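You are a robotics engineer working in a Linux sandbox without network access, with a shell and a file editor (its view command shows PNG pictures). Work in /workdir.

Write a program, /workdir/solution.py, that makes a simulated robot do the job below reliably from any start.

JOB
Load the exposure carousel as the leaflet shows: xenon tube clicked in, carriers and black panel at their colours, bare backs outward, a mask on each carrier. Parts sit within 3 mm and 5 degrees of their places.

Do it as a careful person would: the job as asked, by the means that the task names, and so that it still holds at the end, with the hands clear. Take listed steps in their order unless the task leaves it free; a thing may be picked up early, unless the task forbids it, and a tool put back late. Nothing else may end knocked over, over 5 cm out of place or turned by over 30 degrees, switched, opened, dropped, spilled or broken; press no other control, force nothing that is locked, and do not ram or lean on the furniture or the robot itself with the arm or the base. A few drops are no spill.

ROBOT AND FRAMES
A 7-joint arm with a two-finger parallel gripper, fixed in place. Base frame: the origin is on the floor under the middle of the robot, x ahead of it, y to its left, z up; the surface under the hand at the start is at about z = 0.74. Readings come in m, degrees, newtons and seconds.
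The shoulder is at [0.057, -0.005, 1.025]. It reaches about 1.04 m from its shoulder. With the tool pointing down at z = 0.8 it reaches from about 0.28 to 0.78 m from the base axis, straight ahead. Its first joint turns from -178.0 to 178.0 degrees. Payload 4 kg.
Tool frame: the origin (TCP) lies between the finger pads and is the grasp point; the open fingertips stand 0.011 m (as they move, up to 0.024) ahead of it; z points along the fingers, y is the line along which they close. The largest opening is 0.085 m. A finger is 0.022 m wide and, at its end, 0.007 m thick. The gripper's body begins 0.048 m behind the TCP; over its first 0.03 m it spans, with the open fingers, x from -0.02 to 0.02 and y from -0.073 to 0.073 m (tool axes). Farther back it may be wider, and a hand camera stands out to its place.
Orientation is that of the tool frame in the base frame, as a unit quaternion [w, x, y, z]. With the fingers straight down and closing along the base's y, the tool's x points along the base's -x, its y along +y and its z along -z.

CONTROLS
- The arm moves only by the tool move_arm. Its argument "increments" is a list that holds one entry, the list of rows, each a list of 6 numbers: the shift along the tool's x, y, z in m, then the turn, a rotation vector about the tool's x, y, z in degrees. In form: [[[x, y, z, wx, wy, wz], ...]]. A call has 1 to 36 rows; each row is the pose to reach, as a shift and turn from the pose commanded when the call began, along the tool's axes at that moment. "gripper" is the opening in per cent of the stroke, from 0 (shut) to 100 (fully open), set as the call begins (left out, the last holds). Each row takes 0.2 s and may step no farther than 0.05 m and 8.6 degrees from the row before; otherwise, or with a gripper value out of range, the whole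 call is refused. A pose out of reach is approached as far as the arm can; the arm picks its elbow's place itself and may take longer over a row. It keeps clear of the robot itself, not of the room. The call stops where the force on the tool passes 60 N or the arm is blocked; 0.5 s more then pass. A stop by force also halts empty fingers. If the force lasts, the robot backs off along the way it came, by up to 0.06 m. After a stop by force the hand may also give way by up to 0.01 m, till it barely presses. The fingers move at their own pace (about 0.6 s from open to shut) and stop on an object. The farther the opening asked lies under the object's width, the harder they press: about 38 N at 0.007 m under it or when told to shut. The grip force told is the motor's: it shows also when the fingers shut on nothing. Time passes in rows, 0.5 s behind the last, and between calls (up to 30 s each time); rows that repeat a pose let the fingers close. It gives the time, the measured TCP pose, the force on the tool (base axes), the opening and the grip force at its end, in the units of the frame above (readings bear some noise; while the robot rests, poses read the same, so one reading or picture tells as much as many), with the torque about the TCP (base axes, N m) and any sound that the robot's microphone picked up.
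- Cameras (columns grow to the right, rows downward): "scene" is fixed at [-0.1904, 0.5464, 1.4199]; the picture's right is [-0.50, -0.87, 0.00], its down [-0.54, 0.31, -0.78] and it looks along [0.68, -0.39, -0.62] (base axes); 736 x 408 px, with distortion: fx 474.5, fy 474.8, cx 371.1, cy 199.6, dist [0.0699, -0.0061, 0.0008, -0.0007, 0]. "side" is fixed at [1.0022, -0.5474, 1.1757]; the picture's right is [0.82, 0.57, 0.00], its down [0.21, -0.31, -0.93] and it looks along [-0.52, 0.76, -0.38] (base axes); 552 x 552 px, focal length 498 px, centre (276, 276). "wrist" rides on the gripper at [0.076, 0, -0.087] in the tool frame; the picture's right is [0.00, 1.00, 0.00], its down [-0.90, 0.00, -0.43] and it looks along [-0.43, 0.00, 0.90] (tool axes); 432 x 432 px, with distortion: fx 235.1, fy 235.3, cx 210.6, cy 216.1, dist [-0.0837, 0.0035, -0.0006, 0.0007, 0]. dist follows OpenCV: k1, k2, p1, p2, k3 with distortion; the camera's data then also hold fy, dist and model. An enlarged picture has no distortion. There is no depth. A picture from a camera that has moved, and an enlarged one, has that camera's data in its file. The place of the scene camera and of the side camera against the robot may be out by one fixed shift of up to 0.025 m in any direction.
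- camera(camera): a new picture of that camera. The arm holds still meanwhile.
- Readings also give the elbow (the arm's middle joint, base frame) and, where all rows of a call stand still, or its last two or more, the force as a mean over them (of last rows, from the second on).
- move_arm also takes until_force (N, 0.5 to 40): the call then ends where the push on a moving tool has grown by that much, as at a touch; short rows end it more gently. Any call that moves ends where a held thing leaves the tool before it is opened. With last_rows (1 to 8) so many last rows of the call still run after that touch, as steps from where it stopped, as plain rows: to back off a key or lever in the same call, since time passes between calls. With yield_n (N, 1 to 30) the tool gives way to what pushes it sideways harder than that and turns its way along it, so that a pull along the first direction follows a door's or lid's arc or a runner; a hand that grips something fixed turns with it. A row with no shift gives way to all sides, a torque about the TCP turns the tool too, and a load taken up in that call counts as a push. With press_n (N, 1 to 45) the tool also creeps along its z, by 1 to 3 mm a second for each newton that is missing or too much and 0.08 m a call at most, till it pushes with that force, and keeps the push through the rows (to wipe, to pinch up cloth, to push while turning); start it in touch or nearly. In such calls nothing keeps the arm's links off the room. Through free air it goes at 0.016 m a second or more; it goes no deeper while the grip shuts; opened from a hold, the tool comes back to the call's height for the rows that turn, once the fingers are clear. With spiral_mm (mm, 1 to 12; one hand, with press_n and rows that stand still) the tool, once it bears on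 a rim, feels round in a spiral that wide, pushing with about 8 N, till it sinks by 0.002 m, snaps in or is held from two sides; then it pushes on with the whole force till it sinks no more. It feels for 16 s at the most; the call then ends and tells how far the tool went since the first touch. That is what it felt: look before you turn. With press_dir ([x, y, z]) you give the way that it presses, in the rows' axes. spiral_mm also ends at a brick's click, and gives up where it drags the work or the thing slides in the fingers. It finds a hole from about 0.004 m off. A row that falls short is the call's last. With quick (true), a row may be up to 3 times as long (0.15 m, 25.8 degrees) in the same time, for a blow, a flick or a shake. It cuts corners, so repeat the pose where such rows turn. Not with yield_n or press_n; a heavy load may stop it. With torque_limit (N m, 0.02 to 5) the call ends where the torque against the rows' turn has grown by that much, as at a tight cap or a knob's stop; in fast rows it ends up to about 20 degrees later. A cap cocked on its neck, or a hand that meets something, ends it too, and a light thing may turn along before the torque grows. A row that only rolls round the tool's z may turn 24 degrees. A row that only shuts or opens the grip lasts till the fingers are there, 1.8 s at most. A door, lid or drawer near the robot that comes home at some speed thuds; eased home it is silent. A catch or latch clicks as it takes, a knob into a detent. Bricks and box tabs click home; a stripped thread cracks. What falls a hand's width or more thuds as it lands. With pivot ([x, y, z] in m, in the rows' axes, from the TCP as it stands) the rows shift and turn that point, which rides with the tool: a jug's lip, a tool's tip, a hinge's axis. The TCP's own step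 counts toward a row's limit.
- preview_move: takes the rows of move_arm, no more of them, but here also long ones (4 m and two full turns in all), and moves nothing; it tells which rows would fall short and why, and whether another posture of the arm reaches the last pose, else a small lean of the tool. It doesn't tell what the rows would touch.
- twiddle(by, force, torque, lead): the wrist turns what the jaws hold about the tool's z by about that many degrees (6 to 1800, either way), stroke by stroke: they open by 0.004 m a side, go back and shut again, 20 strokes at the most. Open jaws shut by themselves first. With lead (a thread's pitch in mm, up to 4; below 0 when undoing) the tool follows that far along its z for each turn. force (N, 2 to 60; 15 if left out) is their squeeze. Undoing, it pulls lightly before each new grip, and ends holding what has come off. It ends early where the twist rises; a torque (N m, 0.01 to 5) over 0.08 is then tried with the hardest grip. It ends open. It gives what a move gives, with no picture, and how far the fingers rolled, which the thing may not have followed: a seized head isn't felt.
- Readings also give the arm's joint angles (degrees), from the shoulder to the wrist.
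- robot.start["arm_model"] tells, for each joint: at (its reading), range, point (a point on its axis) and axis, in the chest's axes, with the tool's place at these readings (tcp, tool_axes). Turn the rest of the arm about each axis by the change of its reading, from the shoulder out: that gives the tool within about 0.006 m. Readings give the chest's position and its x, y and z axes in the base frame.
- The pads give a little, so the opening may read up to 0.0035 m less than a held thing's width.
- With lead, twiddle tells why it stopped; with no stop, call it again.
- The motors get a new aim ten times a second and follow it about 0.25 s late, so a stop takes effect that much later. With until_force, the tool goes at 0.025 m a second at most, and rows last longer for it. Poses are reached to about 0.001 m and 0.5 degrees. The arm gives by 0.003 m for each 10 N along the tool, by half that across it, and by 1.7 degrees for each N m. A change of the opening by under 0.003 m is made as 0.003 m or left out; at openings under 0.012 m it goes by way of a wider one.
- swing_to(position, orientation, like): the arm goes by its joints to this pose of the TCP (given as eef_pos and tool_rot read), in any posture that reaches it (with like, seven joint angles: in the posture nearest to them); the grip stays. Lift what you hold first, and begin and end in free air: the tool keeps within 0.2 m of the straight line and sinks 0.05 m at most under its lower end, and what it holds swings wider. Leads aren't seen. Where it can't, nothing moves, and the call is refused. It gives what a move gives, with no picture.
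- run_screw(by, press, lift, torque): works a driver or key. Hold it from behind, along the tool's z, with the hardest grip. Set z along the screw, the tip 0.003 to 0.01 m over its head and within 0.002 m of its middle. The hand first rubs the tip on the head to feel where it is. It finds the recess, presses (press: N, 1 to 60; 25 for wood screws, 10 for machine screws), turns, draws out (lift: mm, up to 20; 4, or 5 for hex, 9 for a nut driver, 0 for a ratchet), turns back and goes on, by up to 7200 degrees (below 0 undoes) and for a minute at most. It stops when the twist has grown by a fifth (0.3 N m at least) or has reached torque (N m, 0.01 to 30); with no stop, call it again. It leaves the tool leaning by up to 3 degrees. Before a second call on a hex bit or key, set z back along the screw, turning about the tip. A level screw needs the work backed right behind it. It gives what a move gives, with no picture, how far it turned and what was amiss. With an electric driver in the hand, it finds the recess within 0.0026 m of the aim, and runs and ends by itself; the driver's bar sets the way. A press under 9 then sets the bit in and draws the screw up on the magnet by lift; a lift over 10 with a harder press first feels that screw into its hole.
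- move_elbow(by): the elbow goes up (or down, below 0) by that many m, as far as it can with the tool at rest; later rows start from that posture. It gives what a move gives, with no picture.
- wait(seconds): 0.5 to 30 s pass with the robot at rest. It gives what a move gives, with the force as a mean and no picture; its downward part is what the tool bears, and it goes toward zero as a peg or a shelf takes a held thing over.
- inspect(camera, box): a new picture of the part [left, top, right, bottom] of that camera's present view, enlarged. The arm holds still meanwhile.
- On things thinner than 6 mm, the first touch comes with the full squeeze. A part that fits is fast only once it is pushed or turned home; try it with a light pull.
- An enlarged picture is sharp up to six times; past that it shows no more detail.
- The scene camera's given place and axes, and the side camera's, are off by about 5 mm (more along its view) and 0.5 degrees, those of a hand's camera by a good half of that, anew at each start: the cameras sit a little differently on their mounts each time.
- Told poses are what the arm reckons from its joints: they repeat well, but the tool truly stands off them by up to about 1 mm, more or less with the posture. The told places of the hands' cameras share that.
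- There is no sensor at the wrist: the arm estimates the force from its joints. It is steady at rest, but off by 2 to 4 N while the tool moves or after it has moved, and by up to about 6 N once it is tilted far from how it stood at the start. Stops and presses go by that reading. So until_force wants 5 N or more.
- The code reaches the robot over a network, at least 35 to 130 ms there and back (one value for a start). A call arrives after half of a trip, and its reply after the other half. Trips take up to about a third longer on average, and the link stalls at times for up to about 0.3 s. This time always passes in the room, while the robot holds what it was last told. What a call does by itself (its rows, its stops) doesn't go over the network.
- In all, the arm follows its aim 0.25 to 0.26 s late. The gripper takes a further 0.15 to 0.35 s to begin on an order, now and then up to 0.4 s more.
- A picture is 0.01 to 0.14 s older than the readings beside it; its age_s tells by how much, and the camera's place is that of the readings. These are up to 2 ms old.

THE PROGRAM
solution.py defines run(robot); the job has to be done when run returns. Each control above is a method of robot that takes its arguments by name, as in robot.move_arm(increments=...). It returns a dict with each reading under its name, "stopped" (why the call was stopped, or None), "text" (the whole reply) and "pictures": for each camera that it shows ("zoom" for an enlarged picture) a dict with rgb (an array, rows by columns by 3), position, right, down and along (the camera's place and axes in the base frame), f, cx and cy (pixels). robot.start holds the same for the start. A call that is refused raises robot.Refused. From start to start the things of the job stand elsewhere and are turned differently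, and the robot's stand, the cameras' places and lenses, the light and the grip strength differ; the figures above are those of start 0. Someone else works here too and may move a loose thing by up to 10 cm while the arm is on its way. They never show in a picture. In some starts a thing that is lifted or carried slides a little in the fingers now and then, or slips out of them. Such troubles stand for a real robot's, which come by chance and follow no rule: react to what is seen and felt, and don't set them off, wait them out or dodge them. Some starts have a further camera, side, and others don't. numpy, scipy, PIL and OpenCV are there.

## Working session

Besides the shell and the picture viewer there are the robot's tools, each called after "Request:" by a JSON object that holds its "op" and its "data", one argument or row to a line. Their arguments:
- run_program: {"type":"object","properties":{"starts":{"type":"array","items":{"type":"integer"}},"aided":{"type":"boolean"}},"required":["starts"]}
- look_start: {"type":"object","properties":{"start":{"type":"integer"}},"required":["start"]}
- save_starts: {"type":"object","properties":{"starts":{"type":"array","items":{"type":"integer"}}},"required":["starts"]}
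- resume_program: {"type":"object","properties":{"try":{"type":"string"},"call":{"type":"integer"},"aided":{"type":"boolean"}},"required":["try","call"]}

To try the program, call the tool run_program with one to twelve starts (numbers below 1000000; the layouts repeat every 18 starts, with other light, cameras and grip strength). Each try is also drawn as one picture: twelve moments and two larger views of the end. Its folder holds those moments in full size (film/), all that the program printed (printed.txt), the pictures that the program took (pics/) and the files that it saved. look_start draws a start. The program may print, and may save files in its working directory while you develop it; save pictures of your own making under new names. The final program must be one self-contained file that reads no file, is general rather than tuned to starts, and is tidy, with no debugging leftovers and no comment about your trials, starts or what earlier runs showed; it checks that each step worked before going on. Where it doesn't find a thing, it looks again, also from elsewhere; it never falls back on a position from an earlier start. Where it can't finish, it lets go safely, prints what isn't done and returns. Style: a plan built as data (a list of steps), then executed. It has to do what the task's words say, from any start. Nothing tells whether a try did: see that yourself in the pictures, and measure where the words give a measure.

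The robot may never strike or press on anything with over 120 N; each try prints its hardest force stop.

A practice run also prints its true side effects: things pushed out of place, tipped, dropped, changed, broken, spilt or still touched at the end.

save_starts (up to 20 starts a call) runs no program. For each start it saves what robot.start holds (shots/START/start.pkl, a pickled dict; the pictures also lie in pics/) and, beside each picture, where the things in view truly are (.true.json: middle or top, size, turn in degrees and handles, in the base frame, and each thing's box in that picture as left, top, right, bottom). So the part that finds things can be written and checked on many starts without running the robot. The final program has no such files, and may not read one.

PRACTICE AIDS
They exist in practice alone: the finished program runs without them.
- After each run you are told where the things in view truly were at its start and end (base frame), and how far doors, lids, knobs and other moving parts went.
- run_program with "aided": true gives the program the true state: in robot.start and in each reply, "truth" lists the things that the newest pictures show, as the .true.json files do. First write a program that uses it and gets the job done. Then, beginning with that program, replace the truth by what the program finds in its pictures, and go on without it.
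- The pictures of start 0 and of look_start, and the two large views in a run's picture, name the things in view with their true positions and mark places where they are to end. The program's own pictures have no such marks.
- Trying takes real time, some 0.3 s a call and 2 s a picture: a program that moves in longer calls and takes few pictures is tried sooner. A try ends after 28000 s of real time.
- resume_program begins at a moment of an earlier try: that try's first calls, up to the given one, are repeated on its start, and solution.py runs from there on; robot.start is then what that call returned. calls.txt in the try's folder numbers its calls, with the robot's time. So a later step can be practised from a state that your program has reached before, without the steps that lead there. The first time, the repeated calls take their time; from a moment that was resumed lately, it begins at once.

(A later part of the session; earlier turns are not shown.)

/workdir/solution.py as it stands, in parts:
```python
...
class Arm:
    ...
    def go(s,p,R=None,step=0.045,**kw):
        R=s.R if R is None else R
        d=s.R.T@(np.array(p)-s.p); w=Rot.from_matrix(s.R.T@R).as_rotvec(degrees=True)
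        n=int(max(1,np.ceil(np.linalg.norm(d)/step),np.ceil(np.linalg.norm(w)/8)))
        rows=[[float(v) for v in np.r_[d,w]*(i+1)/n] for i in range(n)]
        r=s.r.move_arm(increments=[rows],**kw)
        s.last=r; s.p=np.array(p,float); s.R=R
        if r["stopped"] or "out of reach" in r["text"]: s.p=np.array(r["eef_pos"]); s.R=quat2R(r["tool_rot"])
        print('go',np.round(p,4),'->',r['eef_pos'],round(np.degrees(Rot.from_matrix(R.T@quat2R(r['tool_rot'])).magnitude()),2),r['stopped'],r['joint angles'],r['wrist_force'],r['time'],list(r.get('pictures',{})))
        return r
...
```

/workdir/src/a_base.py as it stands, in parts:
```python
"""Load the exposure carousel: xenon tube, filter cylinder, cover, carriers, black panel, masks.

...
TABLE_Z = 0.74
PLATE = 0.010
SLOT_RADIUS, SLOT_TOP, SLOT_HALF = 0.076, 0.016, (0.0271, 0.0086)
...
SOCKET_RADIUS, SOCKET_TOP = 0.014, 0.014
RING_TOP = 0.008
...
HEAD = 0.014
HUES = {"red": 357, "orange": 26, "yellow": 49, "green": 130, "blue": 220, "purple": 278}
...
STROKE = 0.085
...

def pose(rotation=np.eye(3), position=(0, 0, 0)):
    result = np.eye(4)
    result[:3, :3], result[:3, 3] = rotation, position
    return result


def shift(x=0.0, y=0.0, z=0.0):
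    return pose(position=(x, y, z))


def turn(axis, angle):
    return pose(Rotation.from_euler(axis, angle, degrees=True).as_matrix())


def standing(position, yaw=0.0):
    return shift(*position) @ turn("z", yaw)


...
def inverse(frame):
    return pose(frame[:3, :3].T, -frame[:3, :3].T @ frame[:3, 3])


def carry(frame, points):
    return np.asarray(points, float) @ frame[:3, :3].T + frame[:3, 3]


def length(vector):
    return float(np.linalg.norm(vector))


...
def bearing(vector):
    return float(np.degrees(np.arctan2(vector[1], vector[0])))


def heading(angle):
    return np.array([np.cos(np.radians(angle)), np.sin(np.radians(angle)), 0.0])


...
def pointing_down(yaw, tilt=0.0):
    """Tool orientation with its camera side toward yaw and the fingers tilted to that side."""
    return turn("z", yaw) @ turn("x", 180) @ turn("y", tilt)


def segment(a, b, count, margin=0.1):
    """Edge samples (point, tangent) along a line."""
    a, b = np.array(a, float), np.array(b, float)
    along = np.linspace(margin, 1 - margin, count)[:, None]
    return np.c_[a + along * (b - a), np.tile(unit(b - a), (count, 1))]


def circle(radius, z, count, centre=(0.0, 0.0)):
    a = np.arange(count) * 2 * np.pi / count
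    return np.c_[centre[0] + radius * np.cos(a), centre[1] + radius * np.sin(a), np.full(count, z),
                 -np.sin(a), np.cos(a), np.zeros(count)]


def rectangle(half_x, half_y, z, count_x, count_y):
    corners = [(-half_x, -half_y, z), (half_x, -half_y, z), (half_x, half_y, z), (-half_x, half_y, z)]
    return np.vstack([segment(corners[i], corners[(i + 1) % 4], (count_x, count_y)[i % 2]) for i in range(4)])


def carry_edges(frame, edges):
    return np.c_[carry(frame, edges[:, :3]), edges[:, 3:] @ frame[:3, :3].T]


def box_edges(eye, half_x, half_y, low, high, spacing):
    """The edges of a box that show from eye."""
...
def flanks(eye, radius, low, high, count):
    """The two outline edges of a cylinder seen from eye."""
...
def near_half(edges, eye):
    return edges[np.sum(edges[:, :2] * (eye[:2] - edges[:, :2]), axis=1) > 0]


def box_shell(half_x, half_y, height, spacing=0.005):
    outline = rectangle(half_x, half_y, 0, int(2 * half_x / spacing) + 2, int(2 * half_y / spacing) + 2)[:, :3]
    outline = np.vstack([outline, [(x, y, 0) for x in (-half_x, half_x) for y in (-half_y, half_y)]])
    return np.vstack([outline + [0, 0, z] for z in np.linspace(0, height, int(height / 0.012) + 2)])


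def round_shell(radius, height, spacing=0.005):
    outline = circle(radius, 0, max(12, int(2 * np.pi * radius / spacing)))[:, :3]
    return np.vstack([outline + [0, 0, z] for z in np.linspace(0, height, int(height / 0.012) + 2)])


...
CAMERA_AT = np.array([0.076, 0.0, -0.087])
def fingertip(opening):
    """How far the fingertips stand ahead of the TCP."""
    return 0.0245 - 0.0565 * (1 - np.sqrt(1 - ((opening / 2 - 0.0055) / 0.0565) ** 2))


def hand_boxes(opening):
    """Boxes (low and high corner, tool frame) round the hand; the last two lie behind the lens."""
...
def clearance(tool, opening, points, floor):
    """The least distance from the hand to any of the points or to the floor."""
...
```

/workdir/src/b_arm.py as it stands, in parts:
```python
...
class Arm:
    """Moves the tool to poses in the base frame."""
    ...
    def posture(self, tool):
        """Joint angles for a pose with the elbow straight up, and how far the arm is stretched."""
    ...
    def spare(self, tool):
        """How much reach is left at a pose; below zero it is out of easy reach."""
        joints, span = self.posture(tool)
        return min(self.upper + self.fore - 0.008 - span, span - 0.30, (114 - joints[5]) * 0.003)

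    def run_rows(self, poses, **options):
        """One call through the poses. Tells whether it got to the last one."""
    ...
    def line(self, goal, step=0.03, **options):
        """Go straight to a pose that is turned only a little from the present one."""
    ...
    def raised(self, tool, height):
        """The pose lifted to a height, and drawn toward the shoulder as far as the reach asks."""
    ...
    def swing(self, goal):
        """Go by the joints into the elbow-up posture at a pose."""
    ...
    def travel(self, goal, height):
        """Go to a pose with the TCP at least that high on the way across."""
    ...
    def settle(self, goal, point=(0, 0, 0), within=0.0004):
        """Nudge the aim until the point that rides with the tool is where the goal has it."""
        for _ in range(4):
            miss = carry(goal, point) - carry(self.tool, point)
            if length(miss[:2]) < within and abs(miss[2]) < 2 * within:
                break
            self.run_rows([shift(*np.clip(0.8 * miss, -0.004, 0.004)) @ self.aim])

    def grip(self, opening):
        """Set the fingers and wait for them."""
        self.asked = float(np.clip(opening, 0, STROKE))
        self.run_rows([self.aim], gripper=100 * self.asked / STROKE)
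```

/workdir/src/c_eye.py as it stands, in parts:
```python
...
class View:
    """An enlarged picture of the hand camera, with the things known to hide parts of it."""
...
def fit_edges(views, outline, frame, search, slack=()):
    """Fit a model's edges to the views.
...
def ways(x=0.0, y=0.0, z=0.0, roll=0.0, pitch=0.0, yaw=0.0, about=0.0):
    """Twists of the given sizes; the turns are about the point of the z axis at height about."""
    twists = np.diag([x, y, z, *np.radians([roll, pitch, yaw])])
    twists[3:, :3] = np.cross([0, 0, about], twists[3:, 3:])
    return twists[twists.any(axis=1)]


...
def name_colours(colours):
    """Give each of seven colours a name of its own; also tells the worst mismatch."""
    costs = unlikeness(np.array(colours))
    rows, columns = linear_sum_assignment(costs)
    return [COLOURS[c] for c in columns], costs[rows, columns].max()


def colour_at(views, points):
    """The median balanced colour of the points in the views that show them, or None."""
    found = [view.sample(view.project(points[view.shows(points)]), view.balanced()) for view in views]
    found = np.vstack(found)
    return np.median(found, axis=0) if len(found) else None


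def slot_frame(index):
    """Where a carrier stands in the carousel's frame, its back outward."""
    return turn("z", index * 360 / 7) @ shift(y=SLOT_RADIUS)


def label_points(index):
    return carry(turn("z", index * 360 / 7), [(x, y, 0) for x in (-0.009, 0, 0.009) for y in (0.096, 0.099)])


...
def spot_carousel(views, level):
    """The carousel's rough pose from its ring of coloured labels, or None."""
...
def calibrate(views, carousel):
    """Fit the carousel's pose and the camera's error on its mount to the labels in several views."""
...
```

```bash
cd /workdir/src; cat > d_parts.py <<'E'
# ---------------------------------------------------------------- the parts

def tube_outline(eye):
    return np.vstack([circle(0.0078, 0.1115, 28), flanks(eye, 0.008, 0.095, 0.110, 6),
                      flanks(eye, 0.008, 0.001, 0.018, 5), near_half(circle(0.008, 0.020, 20), eye)])


def cylinder_outline(eye):
    return np.vstack([circle(0.027, 0.125, 48), circle(0.024, 0.125, 48), flanks(eye, 0.027, 0.0, 0.120, 16),
                      near_half(circle(0.027, 0.0, 48), eye)])


def cover_dots():
    return [0.015 * heading(45 * i)[:2] for i in range(8)]


def cover_outline(eye):
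    return np.vstack([circle(0.0274, 0.020, 48)] + [circle(0.003, 0.020, 8, dot) for dot in cover_dots()])


def carrier_outline(eye):
    top = [segment((-0.019, y, 0.12), (0.019, y, 0.12), 14) for y in (-0.0038, 0.0038)]
    top += [segment((x, -0.002, 0.12), (x, 0.002, 0.12), 6) for x in (-0.021, 0.021)]
    head = box_edges(eye, 0.022, 0.0038, 0.12 - HEAD, 0.118, 0.003)
    body = box_edges(eye, 0.0225, 0.004, 0.0, 0.12 - HEAD, 0.004)
    upright = np.abs(body[:, 5]) > 0.5
    return np.vstack([*top, head[head[:, 2] < 0.1179], body[upright][::2], body[~upright & (body[:, 2] < 0.05)]])


def mask_outline(eye):
    edges = [box_edges(eye, 0.0251, 0.0066, 0.0, 0.038, 0.003)]
    edges += [rectangle(0.0241, 0.0056, z, 12, 4) for z, facing in ((0.038, eye[2] > 0.038), (0.0, eye[2] < 0)) if facing]
    return np.vstack(edges)


@dataclass(eq=False)
class Kind:
    """The shape of a part, and how it is held and set in."""
    half: tuple
    height: float
    outline: object
    depth: float            # how far the fingertips reach down from its top
    mouth: float            # how far its foot is above its seat when it enters
    sides: tuple            # the camera's bearings, in the part's frame, from which it may be gripped
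    round: bool = False
    shell: np.ndarray = field(init=False)

    def __post_init__(self):
        self.shell = round_shell(self.half[0], self.height) if self.round else box_shell(*self.half, self.height)
        self.box = np.array([[(-self.half[0], -self.half[1], 0), (*self.half, self.height)]])

    def width(self, side):
        return 2 * self.half[0 if self.round or side % 180 else 1]


ALL_ROUND = tuple(range(0, 360, 15))
TUBE = Kind((0.008, 0.008), 0.112, tube_outline, 0.018, SOCKET_TOP, ALL_ROUND, round=True)
CYLINDER = Kind((0.027, 0.027), 0.125, cylinder_outline, 0.026, RING_TOP, ALL_ROUND, round=True)
COVER = Kind((0.028, 0.028), 0.020, cover_outline, 0.010, 0.010, ALL_ROUND, round=True)
CARRIER = Kind((0.0225, 0.004), 0.120, carrier_outline, 0.028, SLOT_TOP, (90, 270))
MASK = Kind((0.0251, 0.0066), 0.038, mask_outline, 0.018, CARRIER.height - SLOT_TOP, (0, 180))


@dataclass(eq=False)
class Part:
    name: str
    kind: Kind
    frame: np.ndarray = None
    placed: bool = False

    def top(self):
        return carry(self.frame, (0, 0, self.kind.height))

    def middle(self):
        return carry(self.frame, (0, 0, self.kind.height / 2))


def grip_frame(kind, side, tilt):
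    """The tool's pose in the frame of a part that it holds."""
    pad = 0.010
    return (shift(z=kind.height - kind.depth + pad) @ pointing_down(side, tilt)
            @ shift(z=pad - fingertip(kind.width(side))))


E
cat > dev0.py <<'E'
import json, time
LOG=open('log.txt','w'); REC=[]
def log(*a):
    print(*[np.round(x,4).tolist() if isinstance(x,np.ndarray) else (round(x,4) if isinstance(x,float) else x) for x in a],file=LOG,flush=True)
class Rec:
    def __init__(s,r): s.r=r; s.start=r.start; s.Refused=r.Refused; s.n=0; s.truth=r.start.get('truth'); s.tag=''; s.f=open('rec.jsonl','w')
    def __getattr__(s,name):
        def call(**kw):
            t=time.time(); s.n+=1
            rep=getattr(s.r,name)(**kw)
            if rep.get('truth'): s.truth=rep['truth']
            extra={k:v for k,v in rep.items() if k not in('text','truth','pictures','chest position','chest axes','elbow')}
            s.f.write(json.dumps(dict(n=s.n,name=name,tag=s.tag,kw=kw,rep=extra,truth=rep.get('truth') if name=='inspect' else None,dt=time.time()-t),default=lambda o:np.asarray(o).tolist())+'\n'); s.f.flush()
            if name!='inspect':
                odd={k:v for k,v in extra.items() if k not in('time','eef_pos','tool_rot','wrist_force','moment','grip_width','gripper_force','joint angles',"joints allow a turn about the tool's z of") and v is not None}
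                log('    ',s.n,name[:5],len(kw.get('increments',[[]])[0]),{k:v for k,v in kw.items() if k not in('increments','position','orientation','like')} or '',rep.get('time'),rep.get('eef_pos'),rep.get('wrist_force'),rep.get('grip_width'),rep.get('gripper_force'),[round(j) for j in rep.get('joint angles',[])],odd or '')
            return rep
        return call
def desc(T): return (T[:3,3]*1000).round(1).tolist(), Rotation.from_matrix(T[:3,:3]).as_euler('xyz',True).round(1).tolist()
E
cat > exp1.py <<'E'
class Job:
    def __init__(self, robot):
        self.robot, self.arm = robot, Arm(robot)
        self.mount=np.eye(4); self.lens=robot.start['pictures']['wrist']; self.table=TABLE_Z
        self.parts=[]; self.carousel=None
    def zoom(self,box):
        return View(self.robot.inspect(camera='wrist',box=[int(v) for v in box])['pictures']['zoom'],self.mount,[(self.arm.tool,hand_boxes(self.arm.opening)[:-2])])
    def look(self,points,margin=0.008):
        axes=np.array([[0,1,0],[-0.9026,0,-0.4305],[-0.4305,0,0.9026]])
        X=(carry(inverse(self.arm.tool),points)-CAMERA_AT)@axes.T
        x=X[:,:2]/X[:,2:]; r2=(x**2).sum(1)[:,None]; d=self.lens['dist']; u=x*(1+d[0]*r2+d[1]*r2*r2)*self.lens['f']+[self.lens['cx'],self.lens['cy']]
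        h=max(34,np.ptp(u,axis=0).max()/2+margin/X[:,2].min()*self.lens['f']); c=np.clip((u.min(0)+u.max(0))/2,h,432-h)
        return self.zoom(np.clip(np.r_[c-h,c+h],0,432))
    def eye_pose(self,eye,yaw,tilt=0):
        R=pointing_down(yaw,tilt); return shift(*(np.array(eye)-R[:3,:3]@CAMERA_AT))@R
    def obstacles(self,skip):
        pts=[carry(p.frame,p.kind.shell) for p in self.parts if p not in skip]
        pts+=[carry(self.carousel,round_shell(0.113,0.001))]+[carry(self.carousel@slot_frame(i),box_shell(*SLOT_HALF,SLOT_TOP)) for i in range(7)]
        return np.vstack(pts)
def run(robot):
    robot=Rec(robot); J=Job(robot); arm=J.arm
    sc=robot.start['pictures']['scene']; aim=sc['position']+sc['along']*(TABLE_Z-sc['position'][2])/sc['along'][2]; az=bearing(aim-arm.shoulder)
    def survey_pose(a): return J.eye_pose(np.r_[(arm.shoulder+0.43*heading(a))[:2],TABLE_Z+0.55],a,20)
    arm.line(arm.raised(arm.aim,1.12)); arm.swing(survey_pose(az))
    V=[]; robot.tag='survey'
    for a in (az,az+35,az-35):
        arm.travel(survey_pose(a),1.1); V+=[J.zoom([0,0,244,244]),J.zoom([188,0,432,244])]
    car=spot_carousel(V,TABLE_Z+PLATE); log('carousel',desc(car)); C=car[:3,3]; az=bearing(C-arm.shoulder)
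    robot.tag='calib'; W=[]
    for dy,h,b,s,t in [(-120,0.27,0.02,0,0),(-120,0.38,0.10,0.05,0),(-40,0.27,-0.03,0,25),(-40,0.26,0.09,-0.04,0),(40,0.38,0.03,0,10),(40,0.26,0.08,0.04,0),(120,0.27,0.02,0,0),(120,0.30,0.10,-0.05,0)]:
        arm.travel(arm.raised(J.eye_pose(C+[0,0,h]+b*heading(az+dy)+s*heading(az+dy+90),az+dy,t),0),0.9); robot.wait(seconds=0.5)
        W.append(J.look(carry(car,circle(0.11,0,16)[:,:3]),0.01))
    car,J.mount,ag=calibrate(W,car); J.carousel=car; log('calib',desc(car),desc(J.mount),ag); J.table=car[2,3]-PLATE
    names,cost=name_colours([colour_at(W,carry(car,label_points(i))) for i in range(7)]); log(names,cost)
    T={}
    for t in robot.start['truth']:
        k={'cover mask':MASK,'filter cover':COVER,'filter cylinder':CYLINDER,'xenon tube':TUBE}.get(t['name'],CARRIER)
        J.parts.append(Part(t['name'],k,standing((*t['centre'][:2],t['foot_top_z'][0]),t['yaw'])))
    get=lambda n:[p for p in J.parts if p.name.startswith(n)]
    steps=[(get('xenon')[0],car),(get('filter cyl')[0],car),(get('filter cover')[0],car@shift(z=0.115))]
    for c in ('black','yellow','blue','green','orange','red','purple'): steps.append((get(c)[0],car@slot_frame(names.index(c))))
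    masks=sorted(get('cover mask'),key=lambda p:length(p.frame[:2,3]))
    for m,c in zip(masks,HUES): steps.append((m,car@slot_frame(names.index(c))@shift(z=SLOT_TOP)))
    for part,seat in steps:
        k=part.kind; log('=====',part.name); obs=J.obstacles([part]); best=None
        safe=car[2,3]+0.152
        for side,tilt in product(k.sides,(0,8,16,24,32)):
            if k is CARRIER and side==270: continue
            G=grip_frame(k,side,tilt); pick=part.frame@G; w=k.width(side); op=min(STROKE,w+(0.007 if k is CARRIER else 0.016))
            sp=min(arm.spare(pick),arm.spare(shift(z=0.04)@pick))
            if sp<-0.004: continue
            cl=clearance(pick,op,obs,J.table)
            c1=tilt/10+max(0,0.03-sp)*100+max(0,0.008-cl)*1000+max(0,abs(arm.posture(pick)[0][6])-120)/30
            for yaw in (ALL_ROUND if k.round else (0,180) if k is MASK else (0,)):
                goal=seat@turn('z',yaw); put=goal@G
                sp2=min(arm.spare(put),arm.spare(shift(z=safe-goal[2,3]-(0.01 if k is MASK else 0))@put))
                c=c1+max(0,0.03-sp2)*100+(100 if sp2<-0.004 else 0)+max(0,abs(arm.posture(put)[0][6])-120)/30
                if best is None or c<best[0]: best=(c,side,tilt,yaw,G,goal,w,op,sp,sp2,cl)
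        if best is None: log('NO PLAN'); continue
        c,side,tilt,yaw,G,goal,w,op,sp,sp2,cl=best; log('plan',c,side,tilt,yaw,'spare',sp,sp2,'clear',cl)
        pick=part.frame@G; free=safe+0.025
        top=part.top(); camdir=heading(bearing(pick[:3,0]))
        hover=shift(z=k.depth+0.025)@pick
        over=shift(*(top-carry(hover,CAMERA_AT))[:2]*0.7)@hover
        over=arm.raised(over,free)
        arm.grip(STROKE); arm.travel(over,free); robot.tag='over '+part.name; pts=carry(part.frame,k.shell); v1=J.look(pts[pts[:,2]>top[2]-0.04],0.015)
        arm.line(arm.raised(hover,0)); robot.tag='hover '+part.name; v2=J.look(pts[pts[:,2]>top[2]-0.04],0.006)
        f,sup=fit_edges([v1,v2],k.outline,part.frame,ways(0.005,0.005,yaw=(23 if k is COVER else 0 if k.round else 6)),ways(z=0.001)); log('fit',robot.n,desc(inverse(part.frame)@f),sup)
        if sup>0.4 and length(f[:3,3]-part.frame[:3,3])<0.003:
            part.frame=shift(*(f[:3,3]-part.frame[:3,3]))@part.frame if k.round else f
        pick=part.frame@G
        arm.grip(op); arm.line(shift(z=k.depth+0.004)@pick); arm.settle(shift(z=k.depth+0.004)@pick); arm.line(pick,0.006,until_force=8); arm.settle(pick)
        arm.grip(w-0.008); arm.run_rows([arm.aim]*2); held=inverse(arm.tool)@part.frame
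        arm.line(shift(z=0.035)@arm.aim,0.012)
        robot.tag='lifted '+part.name; J.look(carry(arm.tool@held,k.shell))
        hi=safe+(arm.tool[2,3]-(arm.tool@held)[2,3])
        look=shift(z=k.mouth+0.025)@goal@inverse(held)
        if k is MASK: look=shift(*-0.05*heading(bearing(look[:3,0])))@look
        arm.travel(arm.raised(look,0),hi)
        robot.tag='held '+part.name; pts=carry(arm.tool@held,k.shell); v1=J.look(pts,0.005)
        robot.tag='foot '+part.name; v2=J.look(np.vstack([pts[pts[:,2]<pts[:,2].min()+0.005],carry(goal@shift(z=k.mouth),k.shell[k.shell[:,2]<0.001])]),0.012)
        Ry=turn('z',side)
        f,sup=fit_edges([v1,v2],lambda e:carry_edges(inverse(Ry),k.outline(carry(Ry,e))),arm.tool@held@Ry,ways(x=0.004,z=0.004,pitch=3,about=k.height-0.01),ways(y=0.001,roll=0.5,yaw=1,about=k.height-0.01)); log('inhand',robot.n,desc(inverse(arm.tool@held@Ry)@f),sup)
        if k is MASK:
            base=seat@shift(z=-SLOT_TOP); f,sup=fit_edges([v2],CARRIER.outline,base,ways(0.004,0.004,yaw=2),ways(z=0.001)); log('head',desc(inverse(base)@f),sup)
        else:
            f,sup=fit_edges([v2],carousel_outline,car,ways(0.002,0.002)); log('local',desc(inverse(car)@f),sup)
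        foot=held[:3,3]; entry=shift(z=k.mouth+0.003)@goal@inverse(held)
        arm.line(shift(z=0.008)@entry); arm.line(entry); arm.settle(entry,foot)
        ok=arm.line(shift(z=-0.009)@arm.aim,0.0015,until_force=7); log('entered',ok,desc(inverse(goal)@arm.tool@held))
        if ok:
            rest=0.06 if k is MASK else -0.0015
            if k is MASK:
                obs=J.obstacles([part]+[p for p in J.parts if p.kind is CARRIER and length(p.frame[:2,3]-goal[:2,3])<0.01])
                for rest in np.arange(0.02,0.09,0.004):
                    if clearance(shift(z=rest)@goal@inverse(held),w+0.006,obs,J.table)>0.004: break
                log('rest',rest)
            ok=arm.line(shift(z=rest-(arm.aim@held)[2,3]+goal[2,3])@arm.aim,0.004 if k is MASK else 0.002,until_force=7); log('down',ok,desc(inverse(goal)@arm.tool@held))
        if k is TUBE:
            for F in (20,30,45):
                arm.run_rows([arm.aim]*5,press_n=F,press_dir=(arm.aim[:3,:3].T@[0,0,-1]).tolist()); log('pressed',F,desc(inverse(goal)@arm.tool@held))
                if 'click' in arm.text: break
        arm.grip(w+0.007); arm.line(arm.raised(arm.aim,free)); part.frame=goal
        pts=carry(goal,k.shell); robot.tag='placed '+part.name; J.look(pts,0.01)
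        t=min([t for t in robot.truth if t['name']==part.name],key=lambda t:length(np.array(t['centre'])-part.middle())); log('TRUE',(np.array(t['centre'])-part.middle())*1000,t['yaw'],t['tilt'],bearing(goal[:3,0]))
    arm.travel(J.eye_pose(C+[0,0,0.35]+0.1*heading(az),az),1.0); robot.tag='end'; J.look(carry(car,round_shell(0.11,0.13)))
E
cd ..; cat src/a_base.py src/b_arm.py src/c_eye.py src/d_parts.py src/dev0.py src/exp1.py > solution.py; python3 -c "import solution"; rm -f log.txt
```

```text
(no output)
```

Request:
{"op": "run_program", "data": {
  "starts": [4],
  "aided": true
}}

```text
start 4: the program ran to its end; ended at 609 s after 553 calls; force stops 0; side effects: none; picture: runs/006_start4/film.png
truly, at the start (base frame, m): red specimen carrier middle [0.349, 0.649, 0.81], turned -38.0 degrees; cover mask middle [0.457, 0.11, 0.759], turned 132.0 degrees; yellow specimen carrier middle [0.248, 0.627, 0.81], turned -38.0 degrees; cover mask middle [0.521, 0.08, 0.759], turned 100.0 degrees; green specimen carrier middle [0.245, 0.731, 0.81], turned -38.0 degrees; cover mask middle [0.537, -0.002, 0.759], turned -4.0 degrees; blue specimen carrier middle [0.299, 0.586, 0.81], turned -38.0 degrees; cover mask middle [0.594, 0.249, 0.759], turned 141.0 degrees; purple specimen carrier middle [0.401, 0.609, 0.81], turned -38.0 degrees; cover mask middle [0.61, 0.155, 0.759], turned 39.0 degrees; orange specimen carrier middle [0.297, 0.69, 0.81], turned -38.0 degrees; cover mask middle [0.677, 0.103, 0.759], turned -147.0 degrees; black panel middle [0.196, 0.668, 0.81], turned -38.0 degrees; filter cylinder middle [0.412, 0.198, 0.802], turned -152.0 degrees; filter cover middle [0.733, 0.257, 0.75], turned 155.0 degrees; xenon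 tube middle [0.351, 0.546, 0.806], turned -38.0 degrees
truly, at the end (base frame, m): red specimen carrier middle [0.388, 0.317, 0.81], turned 135.0 degrees; cover mask middle [0.388, 0.317, 0.785], turned 134.0 degrees; yellow specimen carrier middle [0.45, 0.296, 0.81], turned -174.0 degrees; cover mask middle [0.401, 0.436, 0.785], turned 31.0 degrees; green specimen carrier middle [0.506, 0.331, 0.81], turned -122.0 degrees; cover mask middle [0.449, 0.295, 0.785], turned 6.0 degrees; blue specimen carrier middle [0.514, 0.397, 0.81], turned -72.0 degrees; cover mask middle [0.514, 0.397, 0.785], turned -72.0 degrees; purple specimen carrier middle [0.469, 0.448, 0.81], turned -19.0 degrees; cover mask middle [0.505, 0.331, 0.785], turned 58.0 degrees; orange specimen carrier middle [0.401, 0.436, 0.81], turned 32.0 degrees; cover mask middle [0.685, 0.174, 0.757], turned -158.0 degrees; black panel middle [0.366, 0.38, 0.81], turned 84.0 degrees; filter cylinder middle [0.442, 0.372, 0.812], turned -71.0 degrees; filter cover middle [0.716, 0.219, 0.75], turned 156.0 degrees; xenon tube middle [0.442, 0.371, 0.806], turned -71.0 degrees
```

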